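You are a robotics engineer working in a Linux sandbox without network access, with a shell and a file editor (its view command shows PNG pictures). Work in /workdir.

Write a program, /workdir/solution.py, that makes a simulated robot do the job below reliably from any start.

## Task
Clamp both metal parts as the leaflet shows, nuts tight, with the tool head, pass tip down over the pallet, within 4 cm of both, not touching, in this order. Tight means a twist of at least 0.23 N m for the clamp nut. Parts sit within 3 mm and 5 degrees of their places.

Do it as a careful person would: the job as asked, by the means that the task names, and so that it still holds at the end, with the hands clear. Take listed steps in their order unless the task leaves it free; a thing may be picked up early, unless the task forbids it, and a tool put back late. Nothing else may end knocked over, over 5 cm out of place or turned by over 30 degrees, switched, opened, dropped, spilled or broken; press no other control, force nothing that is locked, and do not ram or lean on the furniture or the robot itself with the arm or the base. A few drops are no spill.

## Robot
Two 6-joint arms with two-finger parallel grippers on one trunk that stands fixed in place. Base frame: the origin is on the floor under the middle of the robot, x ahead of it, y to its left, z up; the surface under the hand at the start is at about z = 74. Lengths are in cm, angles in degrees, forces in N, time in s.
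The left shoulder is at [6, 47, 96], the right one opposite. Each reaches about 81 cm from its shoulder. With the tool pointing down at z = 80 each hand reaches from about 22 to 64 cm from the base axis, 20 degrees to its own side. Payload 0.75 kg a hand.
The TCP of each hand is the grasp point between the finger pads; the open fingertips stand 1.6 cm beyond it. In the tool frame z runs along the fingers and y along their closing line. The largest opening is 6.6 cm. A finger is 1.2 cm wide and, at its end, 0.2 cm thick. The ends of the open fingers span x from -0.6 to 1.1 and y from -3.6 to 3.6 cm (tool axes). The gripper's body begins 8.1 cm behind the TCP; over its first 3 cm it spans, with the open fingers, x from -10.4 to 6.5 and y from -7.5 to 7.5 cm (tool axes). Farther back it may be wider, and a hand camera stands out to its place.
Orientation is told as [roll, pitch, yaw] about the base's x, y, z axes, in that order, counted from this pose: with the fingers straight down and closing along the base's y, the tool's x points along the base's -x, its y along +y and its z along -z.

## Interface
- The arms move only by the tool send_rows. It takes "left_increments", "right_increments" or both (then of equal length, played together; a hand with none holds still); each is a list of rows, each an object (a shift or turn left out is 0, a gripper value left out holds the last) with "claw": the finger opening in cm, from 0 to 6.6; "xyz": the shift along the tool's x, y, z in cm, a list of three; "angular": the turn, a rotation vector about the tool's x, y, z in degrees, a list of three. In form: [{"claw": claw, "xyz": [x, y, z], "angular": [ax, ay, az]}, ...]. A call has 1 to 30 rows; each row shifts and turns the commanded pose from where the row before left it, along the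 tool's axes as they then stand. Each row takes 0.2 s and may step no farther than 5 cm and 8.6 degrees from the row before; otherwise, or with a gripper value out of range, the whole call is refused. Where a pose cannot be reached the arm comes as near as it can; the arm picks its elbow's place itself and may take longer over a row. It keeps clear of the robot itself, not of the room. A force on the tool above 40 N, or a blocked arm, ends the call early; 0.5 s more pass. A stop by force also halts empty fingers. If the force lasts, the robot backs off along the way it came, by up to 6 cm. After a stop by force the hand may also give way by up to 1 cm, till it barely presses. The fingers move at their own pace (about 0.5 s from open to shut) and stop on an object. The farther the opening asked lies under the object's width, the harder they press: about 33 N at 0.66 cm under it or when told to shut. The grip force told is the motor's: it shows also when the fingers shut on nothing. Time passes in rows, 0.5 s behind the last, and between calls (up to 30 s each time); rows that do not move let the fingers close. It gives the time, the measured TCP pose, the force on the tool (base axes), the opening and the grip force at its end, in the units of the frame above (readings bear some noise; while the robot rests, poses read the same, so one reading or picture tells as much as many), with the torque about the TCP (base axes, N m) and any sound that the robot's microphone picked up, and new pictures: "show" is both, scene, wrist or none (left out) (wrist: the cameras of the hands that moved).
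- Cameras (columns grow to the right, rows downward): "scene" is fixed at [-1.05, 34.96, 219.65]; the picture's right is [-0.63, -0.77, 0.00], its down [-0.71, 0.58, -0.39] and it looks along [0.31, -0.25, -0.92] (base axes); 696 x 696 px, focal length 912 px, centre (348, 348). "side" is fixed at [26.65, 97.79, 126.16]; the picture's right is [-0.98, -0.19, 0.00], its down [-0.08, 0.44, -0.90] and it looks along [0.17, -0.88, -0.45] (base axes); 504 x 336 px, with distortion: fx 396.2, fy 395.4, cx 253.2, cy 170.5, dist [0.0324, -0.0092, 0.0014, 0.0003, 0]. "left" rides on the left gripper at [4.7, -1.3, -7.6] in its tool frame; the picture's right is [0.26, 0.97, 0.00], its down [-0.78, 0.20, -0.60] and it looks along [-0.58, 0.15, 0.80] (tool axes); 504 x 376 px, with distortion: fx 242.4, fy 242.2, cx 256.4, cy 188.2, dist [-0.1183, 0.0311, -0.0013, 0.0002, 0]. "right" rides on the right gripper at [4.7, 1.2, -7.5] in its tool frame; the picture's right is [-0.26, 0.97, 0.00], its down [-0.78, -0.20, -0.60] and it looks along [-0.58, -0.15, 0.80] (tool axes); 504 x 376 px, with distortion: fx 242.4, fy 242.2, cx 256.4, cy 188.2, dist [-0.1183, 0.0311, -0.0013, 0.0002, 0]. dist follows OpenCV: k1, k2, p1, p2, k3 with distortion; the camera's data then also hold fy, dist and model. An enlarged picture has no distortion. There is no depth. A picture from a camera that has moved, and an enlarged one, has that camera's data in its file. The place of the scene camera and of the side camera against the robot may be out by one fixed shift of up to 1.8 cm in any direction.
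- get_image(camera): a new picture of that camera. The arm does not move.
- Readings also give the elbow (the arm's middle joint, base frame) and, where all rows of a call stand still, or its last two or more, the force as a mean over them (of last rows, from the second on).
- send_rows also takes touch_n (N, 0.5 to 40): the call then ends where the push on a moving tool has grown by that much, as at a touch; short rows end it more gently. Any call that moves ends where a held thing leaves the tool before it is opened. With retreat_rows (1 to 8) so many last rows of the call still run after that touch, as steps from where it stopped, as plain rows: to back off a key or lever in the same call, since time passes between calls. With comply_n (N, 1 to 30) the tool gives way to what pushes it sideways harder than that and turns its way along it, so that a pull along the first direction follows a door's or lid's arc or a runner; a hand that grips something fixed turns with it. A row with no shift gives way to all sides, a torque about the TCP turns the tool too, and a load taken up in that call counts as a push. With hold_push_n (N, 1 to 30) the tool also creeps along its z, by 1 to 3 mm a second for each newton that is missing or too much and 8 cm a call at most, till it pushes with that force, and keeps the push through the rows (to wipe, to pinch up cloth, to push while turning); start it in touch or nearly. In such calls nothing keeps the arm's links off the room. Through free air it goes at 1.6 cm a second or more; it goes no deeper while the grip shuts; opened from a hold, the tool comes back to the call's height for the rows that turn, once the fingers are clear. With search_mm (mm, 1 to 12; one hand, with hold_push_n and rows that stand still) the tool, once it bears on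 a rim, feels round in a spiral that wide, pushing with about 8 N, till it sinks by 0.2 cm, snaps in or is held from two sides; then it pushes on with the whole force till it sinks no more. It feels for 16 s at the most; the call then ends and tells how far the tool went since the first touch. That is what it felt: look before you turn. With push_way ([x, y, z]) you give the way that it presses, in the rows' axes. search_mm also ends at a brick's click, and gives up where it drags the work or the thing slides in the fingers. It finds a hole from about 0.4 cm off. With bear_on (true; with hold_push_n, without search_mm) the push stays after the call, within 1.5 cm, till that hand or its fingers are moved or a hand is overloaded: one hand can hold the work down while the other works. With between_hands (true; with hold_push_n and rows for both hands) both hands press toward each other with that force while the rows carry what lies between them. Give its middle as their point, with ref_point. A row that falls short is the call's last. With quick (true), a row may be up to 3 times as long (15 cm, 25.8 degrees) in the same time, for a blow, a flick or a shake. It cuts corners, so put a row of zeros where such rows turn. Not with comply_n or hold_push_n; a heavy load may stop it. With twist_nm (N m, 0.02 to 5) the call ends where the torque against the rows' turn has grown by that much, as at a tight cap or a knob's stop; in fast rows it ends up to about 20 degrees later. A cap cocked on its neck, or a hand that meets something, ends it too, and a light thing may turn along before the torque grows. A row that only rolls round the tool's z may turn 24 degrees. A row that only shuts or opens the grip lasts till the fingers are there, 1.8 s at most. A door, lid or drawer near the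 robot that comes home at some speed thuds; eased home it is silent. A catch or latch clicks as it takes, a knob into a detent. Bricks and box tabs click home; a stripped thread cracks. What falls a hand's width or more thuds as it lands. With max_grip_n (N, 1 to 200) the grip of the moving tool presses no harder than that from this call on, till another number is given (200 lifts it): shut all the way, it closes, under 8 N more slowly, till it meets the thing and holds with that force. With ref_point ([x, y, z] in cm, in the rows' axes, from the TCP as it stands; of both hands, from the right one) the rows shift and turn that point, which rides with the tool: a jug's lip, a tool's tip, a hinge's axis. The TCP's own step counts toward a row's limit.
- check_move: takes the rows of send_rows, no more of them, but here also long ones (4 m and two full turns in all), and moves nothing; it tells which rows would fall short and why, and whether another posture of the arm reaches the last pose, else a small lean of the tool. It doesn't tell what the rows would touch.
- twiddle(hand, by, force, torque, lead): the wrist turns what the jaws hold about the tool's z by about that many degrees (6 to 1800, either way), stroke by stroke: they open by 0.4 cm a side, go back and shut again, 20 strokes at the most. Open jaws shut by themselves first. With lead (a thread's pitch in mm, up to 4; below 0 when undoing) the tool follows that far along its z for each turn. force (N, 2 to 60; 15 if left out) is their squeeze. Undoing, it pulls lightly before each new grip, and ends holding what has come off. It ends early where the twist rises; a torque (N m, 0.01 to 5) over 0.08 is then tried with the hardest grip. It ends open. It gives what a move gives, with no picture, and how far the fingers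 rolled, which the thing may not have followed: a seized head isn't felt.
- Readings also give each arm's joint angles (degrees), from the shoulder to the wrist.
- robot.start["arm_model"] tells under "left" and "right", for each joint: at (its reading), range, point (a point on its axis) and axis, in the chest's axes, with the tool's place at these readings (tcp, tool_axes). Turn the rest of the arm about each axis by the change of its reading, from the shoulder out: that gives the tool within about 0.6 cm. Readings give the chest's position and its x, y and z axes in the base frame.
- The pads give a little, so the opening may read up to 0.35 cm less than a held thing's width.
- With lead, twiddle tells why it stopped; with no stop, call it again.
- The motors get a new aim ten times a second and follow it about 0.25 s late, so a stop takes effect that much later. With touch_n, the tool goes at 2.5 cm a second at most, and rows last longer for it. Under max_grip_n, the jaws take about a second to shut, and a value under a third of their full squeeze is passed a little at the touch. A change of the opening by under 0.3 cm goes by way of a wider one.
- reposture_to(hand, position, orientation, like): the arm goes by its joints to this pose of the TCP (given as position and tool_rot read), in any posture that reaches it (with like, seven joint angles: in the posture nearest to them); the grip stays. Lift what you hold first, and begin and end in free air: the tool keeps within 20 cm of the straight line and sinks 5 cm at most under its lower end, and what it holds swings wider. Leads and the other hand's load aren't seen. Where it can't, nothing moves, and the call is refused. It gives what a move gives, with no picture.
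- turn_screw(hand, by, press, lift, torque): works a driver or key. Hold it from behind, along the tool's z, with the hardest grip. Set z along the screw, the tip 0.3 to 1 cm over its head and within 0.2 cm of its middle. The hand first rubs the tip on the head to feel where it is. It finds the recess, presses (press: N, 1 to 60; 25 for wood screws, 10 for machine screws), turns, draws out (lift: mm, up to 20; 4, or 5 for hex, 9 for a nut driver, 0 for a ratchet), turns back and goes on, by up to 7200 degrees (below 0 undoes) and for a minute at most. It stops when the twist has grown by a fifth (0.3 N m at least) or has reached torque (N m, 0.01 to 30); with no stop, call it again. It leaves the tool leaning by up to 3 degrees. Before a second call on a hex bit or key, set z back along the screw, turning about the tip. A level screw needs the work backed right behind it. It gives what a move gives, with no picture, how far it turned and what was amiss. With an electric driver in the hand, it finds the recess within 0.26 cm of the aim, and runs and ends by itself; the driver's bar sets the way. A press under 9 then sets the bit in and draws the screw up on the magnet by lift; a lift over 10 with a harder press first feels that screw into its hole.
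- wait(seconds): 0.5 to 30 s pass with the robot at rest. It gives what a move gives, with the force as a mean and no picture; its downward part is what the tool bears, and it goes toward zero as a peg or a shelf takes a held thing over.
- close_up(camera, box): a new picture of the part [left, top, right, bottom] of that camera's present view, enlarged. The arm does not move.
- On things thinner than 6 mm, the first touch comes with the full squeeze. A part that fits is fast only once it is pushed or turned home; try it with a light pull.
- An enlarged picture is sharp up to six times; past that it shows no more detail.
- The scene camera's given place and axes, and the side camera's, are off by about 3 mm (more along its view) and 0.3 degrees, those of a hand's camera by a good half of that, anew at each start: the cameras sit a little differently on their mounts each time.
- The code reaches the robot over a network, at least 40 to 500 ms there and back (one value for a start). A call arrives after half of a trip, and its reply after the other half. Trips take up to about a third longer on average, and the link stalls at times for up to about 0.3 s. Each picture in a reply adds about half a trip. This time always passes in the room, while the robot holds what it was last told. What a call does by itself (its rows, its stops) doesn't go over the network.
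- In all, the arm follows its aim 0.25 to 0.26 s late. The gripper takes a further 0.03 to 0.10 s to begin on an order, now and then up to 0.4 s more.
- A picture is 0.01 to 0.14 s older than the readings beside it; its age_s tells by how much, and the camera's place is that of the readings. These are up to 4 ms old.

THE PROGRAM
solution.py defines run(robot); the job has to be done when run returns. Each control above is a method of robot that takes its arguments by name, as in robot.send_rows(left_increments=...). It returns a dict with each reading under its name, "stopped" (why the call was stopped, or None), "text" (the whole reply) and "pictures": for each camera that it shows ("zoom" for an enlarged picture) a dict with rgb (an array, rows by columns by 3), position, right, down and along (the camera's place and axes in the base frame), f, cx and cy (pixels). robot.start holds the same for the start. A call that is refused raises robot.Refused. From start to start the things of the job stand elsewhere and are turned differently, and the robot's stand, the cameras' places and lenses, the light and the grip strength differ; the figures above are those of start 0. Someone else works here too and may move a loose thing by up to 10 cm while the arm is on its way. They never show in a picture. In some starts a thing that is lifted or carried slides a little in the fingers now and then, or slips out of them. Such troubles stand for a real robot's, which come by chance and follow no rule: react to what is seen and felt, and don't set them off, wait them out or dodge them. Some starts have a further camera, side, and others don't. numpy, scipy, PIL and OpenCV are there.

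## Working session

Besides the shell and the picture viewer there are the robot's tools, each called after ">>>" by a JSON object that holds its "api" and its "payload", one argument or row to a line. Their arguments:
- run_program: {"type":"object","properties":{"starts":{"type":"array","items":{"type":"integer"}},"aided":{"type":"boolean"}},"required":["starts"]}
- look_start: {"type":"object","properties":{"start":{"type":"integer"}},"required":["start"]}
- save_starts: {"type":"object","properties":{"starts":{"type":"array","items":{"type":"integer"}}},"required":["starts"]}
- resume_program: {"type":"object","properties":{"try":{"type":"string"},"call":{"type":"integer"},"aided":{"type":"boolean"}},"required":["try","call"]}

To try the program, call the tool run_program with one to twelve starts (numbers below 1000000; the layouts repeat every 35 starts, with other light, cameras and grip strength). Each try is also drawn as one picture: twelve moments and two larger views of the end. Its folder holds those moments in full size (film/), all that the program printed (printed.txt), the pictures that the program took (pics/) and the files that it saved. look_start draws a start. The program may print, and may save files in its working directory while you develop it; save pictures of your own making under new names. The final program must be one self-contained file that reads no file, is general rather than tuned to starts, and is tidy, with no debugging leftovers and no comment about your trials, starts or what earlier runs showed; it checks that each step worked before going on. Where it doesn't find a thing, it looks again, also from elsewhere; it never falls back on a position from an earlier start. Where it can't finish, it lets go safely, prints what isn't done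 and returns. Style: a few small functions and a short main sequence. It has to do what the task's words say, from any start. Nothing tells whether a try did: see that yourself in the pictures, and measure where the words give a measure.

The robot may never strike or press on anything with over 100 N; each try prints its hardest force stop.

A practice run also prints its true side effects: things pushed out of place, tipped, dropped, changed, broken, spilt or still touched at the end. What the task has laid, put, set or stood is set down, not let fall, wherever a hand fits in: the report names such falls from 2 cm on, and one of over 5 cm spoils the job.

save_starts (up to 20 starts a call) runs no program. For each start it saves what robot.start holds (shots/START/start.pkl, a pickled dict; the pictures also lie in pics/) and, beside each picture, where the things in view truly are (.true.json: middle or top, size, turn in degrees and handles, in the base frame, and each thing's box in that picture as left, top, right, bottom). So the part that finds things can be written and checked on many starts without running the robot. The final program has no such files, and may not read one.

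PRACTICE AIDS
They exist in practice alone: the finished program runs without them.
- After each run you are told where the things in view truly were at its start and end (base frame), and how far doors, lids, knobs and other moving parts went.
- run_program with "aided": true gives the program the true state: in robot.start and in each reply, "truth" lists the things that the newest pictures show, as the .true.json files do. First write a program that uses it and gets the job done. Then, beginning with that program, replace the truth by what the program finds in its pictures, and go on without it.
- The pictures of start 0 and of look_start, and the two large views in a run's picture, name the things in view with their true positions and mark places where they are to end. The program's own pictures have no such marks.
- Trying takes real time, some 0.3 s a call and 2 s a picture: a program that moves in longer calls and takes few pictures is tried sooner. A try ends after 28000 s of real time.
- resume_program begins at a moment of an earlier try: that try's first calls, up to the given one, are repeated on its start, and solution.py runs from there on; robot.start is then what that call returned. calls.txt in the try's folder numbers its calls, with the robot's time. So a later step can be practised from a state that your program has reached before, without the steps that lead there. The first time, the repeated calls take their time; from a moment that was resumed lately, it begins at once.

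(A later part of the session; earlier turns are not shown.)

```bash
cd /workdir; cat src/k_handle.py src/m_job.py exp/main.py
```

```text
# ---------------------------------------------------------------- taking and leaving things

def look_at(bench, arm, thing, margin):
    """A picture of a thing, which knows what else stands in it."""
    return arm.look(frame(thing.middle, max(thing.kind.radius, 2.5) + margin), bench.blockers(-0.2, thing))


def fit_thing(thing, view, off, tilt):
    """Fit a thing that may be this far from its pose, and tilted by so much."""
    found = fit_roughly_known(thing.kind.shape, thing.place, view, [off, off, 0.3, tilt, tilt, 8],
                              off * view.f / length(thing.middle - view.eye), WIDE_REACHES)
    note('thing', thing.kind.name, found.support, found.count, spot(found.place) - spot(thing.place), turn_of(found.place @ inverse(thing.place)), view=view, items=[(thing.kind.shape, found.place)])
    return found


def recognise(bench, arm, thing):
    """Make sure from close by that the thing is there and rests as it was taken to, and correct its pose."""
    view = look_at(bench, arm, thing, 1.6)
    found = fit_thing(thing, view, 1.6, 4)
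    if found.support < 0.62 and thing.kind is not TOOL:
        rival = identify(bench, view, np.array([*thing.middle[:2], bench.floor.level(thing.middle)]))
        mine = likeness(view, unexplained(bench, view), thing.kind, found)
        note('rival', mine, *((rival.kind.name, rival.likeness, rival.middle - thing.middle, rival.place[2, 2]) if rival else ()))
        if rival and rival.likeness > mine + 0.12 and overlap(rival, thing):
            bench.things[bench.things.index(thing)] = rival
            return False
    if found.support < 0.33:
        raise Failed(f'the {thing.kind.name} is not where it was')
    before, thing.place = thing.place, found.place
    return length(thing.middle - apply(before, thing.kind.middle)) < 1.2 and turn_between(before, thing.place) < 12


def sight_held(arm, thing):
    """Look at the thing in the hand, where it may have slid or swung, and correct its pose there."""
    if abs(arm.width - thing.width) > 0.45:
        raise Failed(f'the {thing.kind.name} slipped out')
    shape = thing.kind.shape
    view = arm.look(frame(apply(arm.tool @ thing.grip, thing.kind.middle), max(thing.kind.radius, 2.5) + 0.5)).within(arm.tool)
    slides = shift(*np.mgrid[-0.9:1:0.15, :1, -0.9:1:0.15].reshape(3, -1))
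    starts = [best_move(shape, about(PINCH, stack(0, 0, 0, 0, tilt, 0)) @ thing.grip, view, slides) for tilt in range(-30, 31, 6)]
    starts = [thing.grip] + [place for _, place in sorted(starts, key=lambda start: -start[0])[:3]]
    fits = [fit(shape, start, [view], [0.3, 0.08, 0.25, 1, 6, 1], PINCH, WIDE_REACHES) for start in starts]
    found = max(fits, key=lambda found: found.support - 0.003 * turn_between(found.place, thing.grip)
                - 0.08 * length(apply(found.place @ inverse(thing.grip), PINCH) - PINCH))
    note('held', thing.kind.name, found.support, fits[0].support, found.count, apply(found.place @ inverse(thing.grip), PINCH) - PINCH, turn_of(found.place @ inverse(thing.grip)), view=view, items=[(shape, found.place)])
    if found.support > 0.35:
        thing.grip = found.place


def squared(kind, grip):
    """The pose in the hand after the closing fingers have turned the thing square and centred it."""
    if kind.round:
        now = axis(grip, 2)
        wanted = unit(now * (1, 0, 1))
    else:
        now = axis(grip, 1)
        wanted = np.array([0, np.sign(now[1]), 0])
    grip = about(PINCH, np.r_[0, 0, 0, np.degrees(np.cross(now, wanted))]) @ grip
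    return shift(y=-grip[1, 3]) @ grip


def opening_for(relief, tool, width):
    """The opening with the most room round a thing that keeps the fingers off its neighbours."""
    openings = np.minimum(width + np.array([1.8, 1.4, 1.0, 0.6]), OPEN)
    room = np.array([relief.clearance(tool, opening) for opening in openings])
    return openings[np.argmax(room >= min(0, room.max() - 0.1))]


def backed_off(tool, way):
    """The tool moved up by this way, square to the line that the fingers close on."""
    across = axis(tool, 1)
    return pose(way * unit(UP - across * across[2])) @ tool


def back_off(arm, way):
    arm.follow(line(arm.read, backed_off(arm.read, way), 1.0))


def pick(bench, thing, move):
    """Take the thing up and learn how it lies in the hand. False if it turns out to need another plan."""
    arm, grasp = move.arm, inverse(thing.place) @ move.tool
    opening = opening_for(bench.relief(thing), move.tool, move.width)
    take_turn(bench, arm)
    travel(arm, backed_off(move.tool, 5.5), bench.relief(), claw=OPEN)
    if not recognise(bench, arm, thing):
        return False
    bench.misses.append(move.tool)
    glide(arm, backed_off(thing.place @ grasp, 2.5), claw=opening)
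    found = fit_thing(thing, look_at(bench, arm, thing, 0.5), 0.5, 2)
    if found.support < 0.3:
        raise Failed(f'the {thing.kind.name} is not where it was')
    thing.place = found.place
    glide(arm, thing.place @ grasp, by_wrist=apply(thing.place @ grasp, PINCH))
    note('at grasp', spot(inverse(thing.place @ grasp) @ arm.tool), turn_of(inverse(thing.place @ grasp) @ arm.tool))
    grip = squared(thing.kind, inverse(arm.tool) @ thing.place)
    arm.grip(0)
    note('gripped', arm.width, move.width, arm.reply[arm.side + '_finger_force'])
    if not move.width - 0.55 < arm.width < move.width + 0.35:
        arm.grip(opening)
        raise Failed(f'the fingers missed the {thing.kind.name}')
    thing.source, thing.place, thing.grip, thing.width = thing.place, None, grip, arm.width
    arm.follow(line(arm.read, shift(z=3.5) @ arm.read, 1.0))
    sight_held(arm, thing)
    bench.misses.pop()
    return True


def holding_costs(bench, arm, thing, goal, relief):
    """The cost of holding the thing at the goal as it lies in the hand, for each of its symmetries."""
    tools = np.array(goal.places)[:, None] @ thing.kind.symmetries @ inverse(thing.grip)
    return np.max([tool_costs(arm, shift(z=0.2) @ row, np.full(len(row), thing.width), relief, goal.rise,
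                              goal.most_lean + 12) for row in tools], 0)


def carry_over(bench, arm, thing, goal, height):
    """Carry the held thing to this height over the goal, turned in the way that suits the arm best."""
    costs = holding_costs(bench, arm, thing, goal, bench.relief())
    if not np.isfinite(costs.min()):
        raise Failed(f'the {thing.kind.name} lies badly in the hand')
    thing.grip = thing.grip @ inverse(thing.kind.symmetries[costs.argmin()])
    travel(arm, shift(z=height) @ goal.places[0] @ inverse(thing.grip), bench.relief(), apply(thing.grip, thing.kind.points))


def let_go(bench, arm, thing, place):
    """Ease the pressure, open the fingers and draw them off."""
    thing.place, thing.grip = place, None
    opening = opening_for(bench.relief(thing), arm.tool, arm.width + 0.2)
    arm.slack = np.zeros(6)
    arm.follow([arm.read], pressing=True)
    arm.grip(opening)
    back_off(arm, 4)


def put_down(bench, arm, thing, place):
    carry_over(bench, arm, thing, Goal([place]), 3)
    sight_held(arm, thing)
    glide(arm, shift(z=1) @ place @ inverse(thing.grip))
    sight_held(arm, thing)
    glide(arm, shift(z=-0.5) @ place @ inverse(thing.grip), 0.3, pressing=True)
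    note('down', spot(arm.tool @ thing.grip) - spot(place), arm.reply[arm.side + '_wrist_force'])
    reached = arm.tool @ thing.grip
    let_go(bench, arm, thing, shift(z=place[2, 3] - reached[2, 3]) @ reached)
    recognise(bench, arm, thing)


def set_aside(bench, arm, thing):
    """Put the held thing down on a free spot near by."""
    relief = bench.relief()
    places = [thing.source] + stopovers(bench, thing.kind, relief, True, spot(arm.tool)[:2])
    costs = [holding_costs(bench, arm, thing, Goal([place]), relief).min() + 4 * (abs(place[2, 2]) < 0.8)
             for place in places]
    put_down(bench, arm, thing, places[np.argmin(costs)])


# ---------------------------------------------------------------- fitting things to the pallet

NUT_OPENING, STROKE = 4.4, 280


def line_up(bench, arm, thing, place, gap):
    """Bring the held thing to this height over a pose on the pallet, and see where both truly are."""
    glide(arm, shift(z=gap) @ place @ inverse(thing.grip))
    sight_held(arm, thing)
    sight_pallet(bench, arm, thing, frame(spot(place), 7))
    note('lined', spot(arm.tool @ thing.grip) - spot(place), turn_of(arm.tool @ thing.grip @ inverse(place)))


def press_down(arm, thing, place, depth):
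    """Centre the held thing just over a pose, press it on by this depth, and tell how far under the pose it got."""
    for gap in (0.3, 0.22, 0.14):
        glide(arm, shift(z=gap) @ place @ inverse(thing.grip), 0.3, by_wrist=spot(place))
        miss = spot(arm.tool @ thing.grip) - spot(place)
        note('centred', miss, turn_of(arm.tool @ thing.grip @ inverse(place)))
        if length(miss[:2]) < 0.06:
            break
    arm.follow(line(arm.read, shift(z=-depth - miss[2]) @ arm.read, 0.3), pressing=True)
    note('pressed', spot(arm.tool @ thing.grip) - spot(place), arm.reply[arm.side + '_wrist_force'], arm.reply['stopped'])
    sight_held(arm, thing)
    return place[2, 3] - (arm.tool @ thing.grip)[2, 3]


def is_seated(bench, arm, thing):
    """Whether the thing shows in its seat."""
    sight_pallet(bench, arm, points=frame(thing.middle, 9))
    found = fit_thing(thing, look_at(bench, arm, thing, 0.5), 0.4, 2)
    off = inverse(thing.place) @ found.place
    turned = length(turn_of(off)[:2] if thing.kind.round else turn_of(off))
    return found.support > 0.33 and length(apply(off, thing.kind.middle) - thing.kind.middle) < 0.5 and turned < 6


def fit_in(bench, arm, thing, seat):
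    """Set the held thing into its seat."""
    place = bench.pallet @ seat.place
    carry_over(bench, arm, thing, seat_goal(bench, seat), seat.entry + 3)
    sight_pallet(bench, arm, thing)
    for x, y in ((0, 0), (0, 0), (0.17, 0), (-0.17, 0), (0, 0.17), (0, -0.17)):
        line_up(bench, arm, thing, place, seat.entry + 1.6)
        line_up(bench, arm, thing, place, seat.entry + 0.8)
        if press_down(arm, thing, shift(x, y, seat.entry) @ place, min(seat.entry + 0.5, 1.8)) > 0.6:
            break
        note('MISSED')
        arm.follow(line(arm.read, shift(z=2.2) @ arm.read, 0.6))
    else:
        raise Failed(f'the {thing.kind.name} does not go in')
    if seat.entry > 2:
        line_up(bench, arm, thing, place, 0.9)
        press_down(arm, thing, place, 0.5)
    let_go(bench, arm, thing, place)
    if not is_seated(bench, arm, thing):
        note('NOT SEATED')
    thing.fitted = True


def turning_pose(bench, head):
    """The arm, and its tool's pose, whose twist axis runs through a nut's head most nearly upright."""
    leans = np.arange(0, 45, 1.5)
    choices = []
    for arm in bench.arms:
        tools = stance(arm, head, leans) @ shift(z=0.55 + 0.7 * np.tan(np.radians(leans)) - 1.6)
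        costs = np.maximum(strain(arm, tools), strain(arm, shift(z=3) @ tools)) + leans / 10
        choices.append((costs.min(), arm, tools[costs.argmin()]))
    return min(choices, key=lambda choice: choice[0])[1:]


def tighten(bench, nut):
    """Run a nut down its stud stroke by stroke, till the fingers slip on it."""
    seat = shift(z=TABLE + THREAD_END - nut.place[2, 3]) @ nut.place
    for _ in range(3):
        arm, tool = turning_pose(bench, apply(nut.place, (0, 0, 2)))
        note('turning', arm.side, angle(axis(tool, 2), -UP), arm.joints(arm.misreading.reading(tool)))
        take_turn(bench, arm)
        travel(arm, shift(z=3) @ tool, bench.relief(), claw=NUT_OPENING)
        sight_pallet(bench, arm)
        glide(arm, shift(z=1.2) @ tool)
        sight_pallet(bench, arm, points=frame(nut.middle, 8))
        glide(arm, tool, 0.3, by_wrist=nut.middle)
        arm.roll([(NUT_OPENING, STROKE / 2)])
        tight = 0
        for _ in range(12):
            twist = arm.roll([(NUT_OPENING, -STROKE), (0, STROKE)])
            note('stroke', twist, arm.width, spot(arm.tool) - spot(tool), arm.reply[arm.side + '_wrist_force'], arm.reply['stopped'])
            tight = tight + 1 if twist > 0.25 else 0
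            if tight == 2 or arm.reply['stopped'] or arm.width < 2.3:
                break
        arm.roll([(NUT_OPENING, -STROKE / 2)])
        arm.follow(line(arm.read, shift(z=4) @ arm.read, 1.0), OPEN)
        sight_pallet(bench, arm, points=frame(nut.middle, 9))
        view = look_at(bench, arm, nut, 0.5)
        found = max((fit(NUT.shape, shift(z=z) @ seat, [view], [0.05, 0.05, 0.3, 0.3, 0.3, 1]) for z in (0, 0.25, 0.5, 0.75)),
                    key=lambda found: found.support)
        note('nut', found.support, spot(found.place) - spot(seat), view=view, items=[(NUT.shape, found.place)])
        nut.place = shift(z=np.clip(found.place[2, 3] - seat[2, 3], 0, THREAD_START - THREAD_END)) @ seat
        if tight == 2 and distance(nut.place, seat) < 0.3:
            return
    raise Failed('a nut does not come tight')


def pass_over(bench, arm, tool):
    """Pass the held tool head, tip down, just over both metal parts, and put it down where it was taken."""
    goal = pass_goal(bench)
    carry_over(bench, arm, tool, goal, 4)
    sight_pallet(bench, arm, tool)
    for place in goal.places:
        glide(arm, shift(z=2.2) @ place @ inverse(tool.grip), 0.8)
        for gap in (2.2, 1.0, 0.0):
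            line_up(bench, arm, tool, place, gap)
        tip = arm.tool @ tool.grip
        if distance(tip, place) > 1 or angle(axis(tip, 2), UP) > 10:
            raise Failed('the tool head did not get over a part')
        glide(arm, shift(z=2.2) @ place @ inverse(tool.grip))
    put_down(bench, arm, tool, tool.source)


# ---------------------------------------------------------------- the job

def lacking(bench, kind):
    return sum(thing.kind is kind for thing in bench.things) < STOCK[kind]


def search_near(bench, kind, point):
    """Look round a point for a thing that has gone from there."""
    for x, y, twist in ((0, 0, None), (0, 11, None), (0, -11, None), (10, 0, 60), (-10, 0, -60)):
        if lacking(bench, kind):
            scan_about(bench, point + (x, y, 0), twist)


def choose(bench, kind, goal):
    """The thing of this kind that is easiest to bring to the goal, with its first move."""
    for offset, twist in ((0, None), (7, -50), (-5, 70)):
        if not bench.loose(kind):
            survey(bench, offset, twist)
    wanted = STOCK[kind] - sum(thing.kind is kind and thing.fitted for thing in bench.things)
    things = sorted(bench.loose(kind), key=lambda thing: -thing.likeness)[:wanted]
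    if not things:
        raise Failed(f'no {kind.name} is to be found')
    return min(((thing, plan_move(bench, thing, goal)) for thing in things), key=lambda choice: choice[1].cost)


def recover(bench, arm, thing):
    """After a mishap: put the thing down if it is still held, or else find it anew."""
    if thing.grip is not None and abs(arm.width - thing.width) < 0.45:
        try:
            return set_aside(bench, arm, thing)
        except Failed:
            if thing.grip is not None and abs(arm.width - thing.width) < 0.45:
                raise
    last = spot(arm.tool) if thing.place is None else thing.middle
    bench.things = [other for other in bench.things if other is not thing]
    search_near(bench, thing.kind, last)


def deliver(bench, kind, goal, finish):
    """Bring a thing of this kind to the goal, by stopovers where one grasp won't do, and finish with it there."""
    for _ in range(14):
        thing, move = choose(bench, kind, goal)
        note('PLAN', thing.kind.name, thing.middle, thing.likeness, move.cost, move.arm.side, angle(axis(move.tool, 2), -UP), None if move.stopover is None else spot(move.stopover))
        try:
            if not np.isfinite(move.cost):
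                raise Failed(f'no hand gets at the {kind.name}')
            if pick(bench, thing, move):
                if move.stopover is None:
                    finish(bench, move.arm, thing)
                    return thing
                put_down(bench, move.arm, thing, move.stopover)
        except Failed as trouble:
            note('TROUBLE', trouble)
            recover(bench, move.arm, thing)
    raise Failed(f'the {kind.name} could not be brought to its place')


def fill(bench, seat):
    thing = deliver(bench, seat.kind, seat_goal(bench, seat), functools.partial(fit_in, seat=seat))
    if seat.kind is NUT:
        tighten(bench, thing)


def pass_tool(bench):
    home = choose(bench, TOOL, pass_goal(bench))[0].place
    tool = deliver(bench, TOOL, pass_goal(bench), pass_over)
    if distance(tool.place, home) > 3 or angle(axis(tool.place, 2), axis(home, 2)) > 20:
        deliver(bench, TOOL, Goal([home]), functools.partial(put_down, place=home))


def take_stock(bench):
    learn_bench(bench)
    survey(bench)
    if any(lacking(bench, kind) for kind in STOCK):
        survey(bench, 7, -50)
    note('STOCK', *(f'{t.kind.name}{t.middle.round(1)}/{angle(axis(t.place, 2), UP):.0f}/{t.likeness:.2f}' for t in bench.things))


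def withdraw(bench):
    for arm in sorted(bench.arms, key=lambda arm: arm.tool[1, 3] * arm.sign):
        park(bench, arm)
def save(bench):
    robot=bench.arms[0].robot
    for a in bench.arms: a.robot=None
    kinds={k:i for i,k in enumerate(STOCK)};shapes=[PALLET,LEAFLET,PLATE,*BOARDS]
    b=copy.copy(bench);b.floor=None;b.fixtures=[(shapes.index(s),p) for s,p in bench.fixtures];b.things=[dict(t.__dict__,kind=kinds[t.kind]) for t in bench.things]
    b.arms=[copy.copy(a) for a in bench.arms]
    for a in b.arms: a.lens=dict(a.lens,rgb=np.zeros((376,504,0)));a.reply={k:v for k,v in a.reply.items() if k!='pictures'}
    os.makedirs('state',exist_ok=True);pickle.dump(b,open(f'state/{NOTES["calls"]:04d}.pkl','wb'))
    for a in bench.arms: a.robot=robot
    note('SAVED')
def restore(path,robot):
    b=pickle.load(open(path,'rb'));shapes=[PALLET,LEAFLET,PLATE,*BOARDS]
    b.fixtures=[(shapes[i],p) for i,p in b.fixtures];b.floor=Relief(b.fixtures);b.things=[Thing(**dict(t,kind=list(STOCK)[t['kind']])) for t in b.things]
    for a in b.arms: a.robot=robot
    return b
@guarded
def run(robot):
    NOTES['keep']=True
    if os.environ.get('RESUME') or RESUME: bench=restore(os.environ.get('RESUME') or RESUME,robot)
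    else:
        bench=Bench([Arm(robot,'left'),Arm(robot,'right')])
        if os.environ.get('QUICK'):
            first=locate_pallet(bench);learn_hand(bench,first);bench.pallet[:]=first.misreading.drop_base_offset()@bench.pallet
            learn_hand(bench,[a for a in bench.arms if a is not first][0]);robot.robot.tell(bench)
        else: take_stock(bench)
    try:
        for seat in seats()[sum(t.fitted for t in bench.things):]:
            save(bench);fill(bench,seat)
        save(bench);pass_tool(bench)
    except Failed as e: note('FAILED',e);print('FAILED',e)
    withdraw(bench)
RESUME=None
```

```bash
cd /workdir; cat src/a_geometry.py src/a_z_note.py src/b_shape.py src/c_models.py
```

```text
"""Set up a machining pallet as its leaflet shows, then pass the tool head over it.

The hand cameras do all the measuring: drawn models of the pallet and the parts are fitted to the edges in
their pictures. Lengths are in cm, angles in degrees, and a pose is a 4 x 4 matrix or a stack of them.
"""
import copy
import functools
import itertools
from dataclasses import dataclass

import cv2
import numpy as np
from scipy.spatial import ConvexHull
from scipy.spatial.transform import Rotation

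cv2.setNumThreads(1)
TABLE = 74.0
UP = np.array([0.0, 0.0, 1.0])


class Failed(Exception):
    """A step did not work."""


# ---------------------------------------------------------------- poses

def stack(*parts):
    return np.stack(np.broadcast_arrays(*parts), -1).astype(float)


def pose(position=(0, 0, 0), rotation=np.eye(3)):
    matrix = np.zeros(np.broadcast_shapes(np.shape(position)[:-1], np.shape(rotation)[:-2]) + (4, 4))
    matrix[..., :3, :3], matrix[..., :3, 3], matrix[..., 3, 3] = rotation, position, 1
    return matrix


def shift(x=0.0, y=0.0, z=0.0):
    return pose(stack(x, y, z))


def turn(x=0.0, y=0.0, z=0.0):
    """The pose that turns by this rotation vector."""
    vector = np.radians(stack(x, y, z))
    return pose(rotation=Rotation.from_rotvec(vector.reshape(-1, 3)).as_matrix().reshape(vector.shape + (3,)))


def turn_of(matrix):
    vectors = Rotation.from_matrix(matrix[..., :3, :3].reshape(-1, 3, 3)).as_rotvec()
    return np.degrees(vectors).reshape(matrix.shape[:-2] + (3,))


def spot(matrix):
    return matrix[..., :3, 3]


def axis(matrix, index):
    return matrix[..., :3, index]


def inverse(matrix):
    return pose(rotation=np.swapaxes(matrix[..., :3, :3], -1, -2)) @ pose(-spot(matrix))


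def apply(matrix, points):
    points = np.asarray(points, float)
    return points @ np.swapaxes(matrix[..., :3, :3], -1, -2) + (spot(matrix)[..., None, :] if points.ndim > 1
                                                                else spot(matrix))


def about(pivot, motion):
    """The motion (three shifts, three turns) taken about a pivot."""
    return pose(pivot + motion[..., :3]) @ turn(*np.moveaxis(motion[..., 3:], -1, 0)) @ pose(-pivot)


def blend(start, end, shares):
    """Poses on the straight way from one pose to another."""
    motion = np.r_[spot(end) - spot(start), turn_of(end @ inverse(start))]
    return about(spot(start), np.outer(shares, motion)) @ start


def length(vectors):
    return np.linalg.norm(vectors, axis=-1)


def unit(vectors):
    return np.asarray(vectors, float) / np.maximum(length(vectors), 1e-9)[..., None]


def dot(a, b):
    return np.sum(a * b, -1)


def angle(a, b):
    return np.degrees(np.arccos(np.clip(dot(unit(a), unit(b)), -1, 1)))


def heading(vector):
    return np.degrees(np.arctan2(vector[..., 1], vector[..., 0]))


def wrap(degrees):
    return (degrees + 180) % 360 - 180


def distance(a, b):
    return length(spot(a) - spot(b))


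def turn_between(a, b):
    return length(turn_of(inverse(a) @ b))


# DEV-BEGIN
import os, pickle, time, sys, types, traceback
__name__ = 'sol'
NOTES = {'n': 0, 'calls': 0, 't': 0.0}


def note(*words, view=None, items=()):
    def text(w):
        if isinstance(w, np.ndarray):
            return np.array2string(w, precision=2, suppress_small=True, floatmode='fixed')
        return f'{w:.2f}' if isinstance(w, (float, np.floating)) else str(w)
    tag = ''
    if view is not None and not os.environ.get('NOPICS'):
        NOTES['n'] += 1
        tag = f' #{NOTES["n"]}'
        im = np.ascontiguousarray(view.rgb[:, :, ::-1])
        for k, (sh, pl) in enumerate(items):
            for p in view.edges(sh, pl)[1]:
                cv2.circle(im, tuple(int(round(c)) for c in p * 16), 9, [(0, 255, 0), (0, 0, 255), (255, 255, 0)][k % 3], -1, cv2.LINE_AA, 4)
        cv2.putText(im, f'{NOTES["n"]} {words[0]} {text(words[1]) if len(words) > 1 else ""}', (3, 14), 0, .5, (0, 255, 255))
        os.makedirs('dbg', exist_ok=True)
        cv2.imwrite(f'dbg/{NOTES["n"]:03d}.jpg', im, [cv2.IMWRITE_JPEG_QUALITY, 90])
        pickle.dump(dict(png=cv2.imencode('.png', view.rgb)[1], f=view.f, centre=view.centre, camera=view.camera, blockers=[(shape_key(s), p, m) for s, p, m in view.blockers], items=[(shape_key(s), p) for s, p in items], words=words), open(f'dbg/{NOTES["n"]:03d}.pkl', 'wb')) if NOTES.get('keep') else None
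    with open('log.txt', 'a') as f:
        f.write(f'[{NOTES["calls"]} {NOTES["t"]:.0f}s] ' + ' '.join(text(w) for w in words) + tag + '\n')


def all_shapes():
    return [PALLET, LEAFLET, PLATE, *BOARDS] + [k.shape for k in STOCK]


def shape_key(s):
    return all_shapes().index(s) if s in all_shapes() else s


class Recorder:
    def __init__(self, robot):
        self.robot, self.start, self.Refused = robot, robot.start, robot.Refused
        self.file = open('calls.pkl', 'wb')
        self.dump('start', {}, robot.start)

    def dump(self, name, kw, reply):
        slim = dict(reply)
        slim['pictures'] = {}
        pickle.dump((name, kw, slim), self.file)
        self.file.flush()

    def __getattr__(self, name):
        def call(**kw):
            reply = getattr(self.robot, name)(**kw)
            NOTES['calls'] += 1
            NOTES['t'] = reply.get('time_s', NOTES['t'])
            self.dump(name, kw, reply)
            return reply
        return call


def publish():
    module = types.ModuleType('sol')
    module.__dict__.update(globals())
    sys.modules['sol'] = module


def guarded(function):
    def run(robot):
        publish()
        open('log.txt', 'w').close()
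        start = time.process_time()
        try:
            function(Recorder(robot))
        except Exception as error:
            note(traceback.format_exc())
            print('ERR', repr(error)[:100])
        note('cpu', time.process_time() - start)
    return run
# DEV-END


# ---------------------------------------------------------------- shapes

class Shape:
    """A rigid thing, made of convex solids, with the edges that a camera can see on it."""

    def __init__(self, spacing=0.25):
        self.spacing = spacing
        self.points, self.tangents = np.zeros((0, 3)), np.zeros((0, 3))
        self.cones, self.solids, self.corners = [], [], []

    def _edge(self, points, tangents):
        self.points = np.vstack([self.points, points])
        self.tangents = np.vstack([self.tangents, np.broadcast_to(unit(tangents), points.shape)])
        return self

    def line(self, *corners, closed=False):
        corners = np.array(corners + corners[:closed], float)
        for a, b in zip(corners, corners[1:]):
            count = max(1, round(np.linalg.norm(b - a) / self.spacing))
            self._edge(a + (b - a) * ((np.arange(count) + 0.5) / count)[:, None], b - a)
        return self

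    def ring(self, radius, z, x=0.0, y=0.0):
        a = np.linspace(0, 2 * np.pi, max(14, round(2 * np.pi * radius / self.spacing)), endpoint=False)
        return self._edge(stack(x + radius * np.cos(a), y + radius * np.sin(a), z), stack(-np.sin(a), np.cos(a), 0))

    def solid(self, corners):
        corners = np.array(corners, float)
        self.corners.append(corners)
        self.solids.append(np.unique(ConvexHull(corners).equations.round(4), axis=0))
        return self

    def box(self, xs, ys, zs):
        return self.solid(list(itertools.product(xs, ys, zs)))

    def cone(self, r0, z0, r1, z1, x=0.0, y=0.0, outline=True):
        a = np.linspace(0, 2 * np.pi, 16, endpoint=False)
        if outline:
            self.cones.append((r0, z0, r1, z1, x, y))
        return self.solid(np.vstack([stack(x + r * np.cos(a), y + r * np.sin(a), z) for r, z in ((r0, z0), (r1, z1))]))

    def hides(self, points, eye, margin=-0.02):
        """Which of the points the shape hides from the eye."""
        hidden = np.zeros(len(points), bool)
        for planes in self.solids:
            start = points @ planes[:, :3].T + planes[:, 3] - margin
            rate = (planes[:, :3] @ eye + planes[:, 3] - margin) - start
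            with np.errstate(divide='ignore', invalid='ignore'):
                at = -start / rate
            enters = np.where(rate < 0, at, 0).max(1, initial=0)
            leaves = np.where(rate >= 0, at, 1).min(1, initial=1)
            hidden |= enters < leaves
        return hidden

    def extent(self):
        return np.vstack(self.corners)

    def gap(self, points):
        """About how far each point lies outside the shape."""
        return np.min([(points @ planes[:, :3].T + planes[:, 3]).max(1) for planes in self.solids], axis=0)

    def edges(self, eye):
        """Points and directions of the edges and outlines that show from the eye."""
        points, tangents = [self.points], [self.tangents]
        for r0, z0, r1, z1, x, y in self.cones:
            dx, dy, dz = eye - (x, y, z0)
            cosine = (r0 + (r1 - r0) / (z1 - z0) * dz) / max(np.hypot(dx, dy), 1e-6)
            if abs(cosine) < 1:
                count = max(2, round((z1 - z0) / self.spacing))
                for a in np.arctan2(dy, dx) + np.arccos(cosine) * np.array([-1, 1]):
                    low, high = (stack(x + r * np.cos(a), y + r * np.sin(a), z) for r, z in ((r0, z0), (r1, z1)))
                    points.append(low + (high - low) * ((np.arange(count) + 0.5) / count)[:, None])
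                    tangents.append(np.tile(unit(high - low), (count, 1)))
        points, tangents = np.vstack(points), np.vstack(tangents)
        shown = ~self.hides(points, eye)
        return points[shown], tangents[shown]


# ---------------------------------------------------------------- the things of the job

BOARD, DECK, STUD_TOP, LEDGE, THREAD_START, THREAD_END = 0.8, 3.0, 7.6, 1.4, 6.35, 5.6
STUDS, PIN_HOLES, POST_HOLES, HUB_PIN, INSERT_MIDDLE = (-13.7, 2.1, 13.7), (-8.8, -2.8), (-16.7, 16.7), 7.9, -5.8


def pallet_shape():
    shape = Shape(0.4)
    ends = [-19.2, *(x + side for x in STUDS for side in (-0.52, 0.52)), 19.2]
    for x0, x1 in zip(ends[::2], ends[1::2]):
        shape.box((x0, x1), (-6.5, 6.5), (0, DECK))
        shape.line((x0, -6.5, DECK), (x1, -6.5, DECK), (x1, 6.5, DECK), (x0, 6.5, DECK), closed=True)
    shape.spacing = 0.2
    for x in PIN_HOLES + POST_HOLES:
        shape.ring(0.65 if x in PIN_HOLES else 0.55, DECK, x)
    for x in STUDS:
        shape.cone(0.39, DECK, 0.39, STUD_TOP - 0.15, x).ring(0.3, STUD_TOP, x)
    return shape.cone(0.8, DECK, 0.8, DECK + 1.05, HUB_PIN).ring(0.65, DECK + 1.2, HUB_PIN)


def pin_shape():
    shape = Shape(0.12).cone(0.6, 0.18, 0.6, 2.42).ring(0.6, 0.18).ring(0.6, 2.42).ring(0.42, 0).ring(0.42, 2.6)
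    return shape.cone(0.42, 0, 0.6, 0.18, outline=False).cone(0.6, 2.42, 0.42, 2.6, outline=False)


def post_shape():
    shape = Shape(0.15).cone(1.1, 1.2, 1.1, 2.52).ring(1.1, 1.2).ring(1.1, 2.52).ring(1.02, 2.6)
    return shape.cone(0.5, 0.15, 0.5, 1.2).ring(0.5, 0.15).ring(0.35, 0).cone(0.35, 0, 0.5, 0.15, outline=False)


def nut_shape():
    shape = Shape(0.15).cone(1.39, 1.4, 1.39, 2.55).ring(1.37, 1.45).ring(1.37, 2.55).ring(0.43, 2.6)
    return shape.cone(0.85, 0, 0.85, 1.4).ring(0.85, 0.03).ring(0.45, 0)


def hub_shape():
    shape = Shape(0.3).cone(4.2, 0, 4.2, 1.34).ring(4.2, 0).ring(4.17, 1.37)
    return shape.cone(2.6, LEDGE, 2.6, 3.7).ring(2.6, 3.7).ring(2.5, 3.8).ring(2.1, 3.8)


def insert_shape():
    shape = Shape(0.3).box((-6.3, 6.3), (-2.7, 2.7), (0, LEDGE))
    arc = [(y, 2.75 - 0.75 * (y / 2.7) ** 2) for y in np.linspace(-2.7, 2.7, 7)]
    shape.solid([(x, y, z) for x in (-4.5, 4.5) for y, z in arc + [(-2.7, LEDGE), (2.7, LEDGE)]])
    shape.solid([(x, y * side, z) for x in (-4.0, 4.0) for side in (-1, 1) for y, z in ((2.5, 2), (2, 3.2), (0.7, 3.7))])
    shape.line((-6.3, -2.7, 0), (6.3, -2.7, 0), (6.3, 2.7, 0), (-6.3, 2.7, 0), closed=True)
    for s in (-1, 1):
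        shape.line((4.5 * s, -2.7, LEDGE), (6.3 * s, -2.7, LEDGE), (6.3 * s, 2.7, LEDGE), (4.5 * s, 2.7, LEDGE))
        shape.line(*((4.5 * s, y, z) for y, z in arc)).line((-4.5, 2.7 * s, 2), (4.5, 2.7 * s, 2))
        for y in (-2.7, 2.7):
            shape.line((6.3 * s, y, 0), (6.3 * s, y, LEDGE))
    return shape


def strap_shape(tail):
    """A strap with its slot at the origin and its nose along x; the short one has a nose at both ends."""
    back = [(-tail, 1.2)] if tail > 3 else [(-1.6, 1.2), (-tail, 0.55)]
    side = [(-tail, 0), (2.9, 0), (2.9, 0.55), (1.6, 1.2)] + back
    shape = Shape(0.2).solid([(x, y, z) for x, z in side for y in (-1.2, 1.2)])
    for y in (-1.2, 1.2):
        shape.line(*((x, y, z) for x, z in side), closed=True)
    for x, z in side:
        shape.line((x, -1.2, z), (x, 1.2, z))
    quarter = [(0.66, 0.17), (0.57, 0.39), (0.35, 0.48)]
    half = quarter + [(-x, y) for x, y in quarter[::-1]]
    for z in (0, 1.2):
        shape.line(*((x * s, y * s, z) for s in (1, -1) for x, y in half), closed=True)
    return shape


def tool_shape():
    """The tool head with its tip at the origin."""
    shape = Shape(0.25).cone(0.38, 0.1, 0.4, 3.5).cone(1.4, 3.8, 1.4, 5.5).cone(1.25, 5.5, 1.25, 8.2)
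    shape.cone(2.3, 8.2, 2.3, 9.7).cone(1.59, 9.7, 0.89, 14.5)
    return shape.ring(1.4, 3.8).ring(1.4, 5.5).ring(2.3, 8.25).ring(2.3, 9.65).ring(0.89, 14.5)


def board_shape(for_clamps):
    """The rim, the label and the holders of one of the two blue boards."""
    shape = Shape(0.6).box((-5, 5), (-14.8, -14), (BOARD - 0.2, BOARD))
    shape.line((-10, -15, BOARD), (10, -15, BOARD), (10, 15, BOARD), (-10, 15, BOARD), closed=True)
    shape.spacing = 0.25
    shape.line((-5, -14, BOARD), (5, -14, BOARD))
    posts = [(1.05, 2.0, *at) for at in ((-6.2, 11.5), (-6.2, 5), (-1.2, -10.5), (4.8, -10.5))]
    if for_clamps:
        posts = [(2.05, 6.6, -2.1, 10.5)] + [(0.35, 1.8, 6, y) for y in (2.5, -4, -10.5)]
        for y in (2.5, -4, -10.5):
            shape.box((-6.2, -2.2), (y - 0.8, y + 0.8), (BOARD, 1.2))
            shape.line((-6.2, y - 0.8, 1.2), (-2.2, y - 0.8, 1.2), (-2.2, y + 0.8, 1.2), (-6.2, y + 0.8, 1.2), closed=True)
    for radius, top, x, y in posts:
        shape.cone(radius, BOARD, radius, top, x, y).ring(radius, top, x, y)
    return shape


def leaflet_shape():
    """The leaflet, with the middle of its front foot at the origin."""
    shape = Shape(0.6).solid([(x, y, z) for x, z in ((0, 0), (14.8, 26.5), (19.3, 0)) for y in (-21, 21)])
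    return shape.line((14.8, -21, 26.5), (0, -21, 0), (0, 21, 0), (14.8, 21, 26.5))


def finger_section(width, back):
    """The corners of both fingers' cross-sections this far behind their tips, in the tool's frame."""
    inner, outer, far = width / 2 + 0.098 * back, width / 2 + 0.17 + 0.448 * min(back, 5.5), -0.2 - 0.357 * back
    return np.array([[(x, y * side, 1.6 - back) for x, y in
                      ((far, inner), (0.8 + 0.3 * back, inner), (0.8 + 0.195 * back, outer), (far, outer))]
                     for side in (-1, 1)])


def hand_shape(width):
    shape = Shape(0.1)
    for tip, middle, wide, root in zip(*(finger_section(width, back) for back in (0, 3, 5.5, 8))):
        shape.solid([*tip, *wide, *root]).line(*tip, closed=True)
        for a, b in zip(tip, middle):
            shape.line(a, b)
    return shape


PALLET, LEAFLET, BOARDS = pallet_shape(), leaflet_shape(), (board_shape(False), board_shape(True))
PLATE = Shape().box((-10, 10), (-15, 15), (0, BOARD))
```

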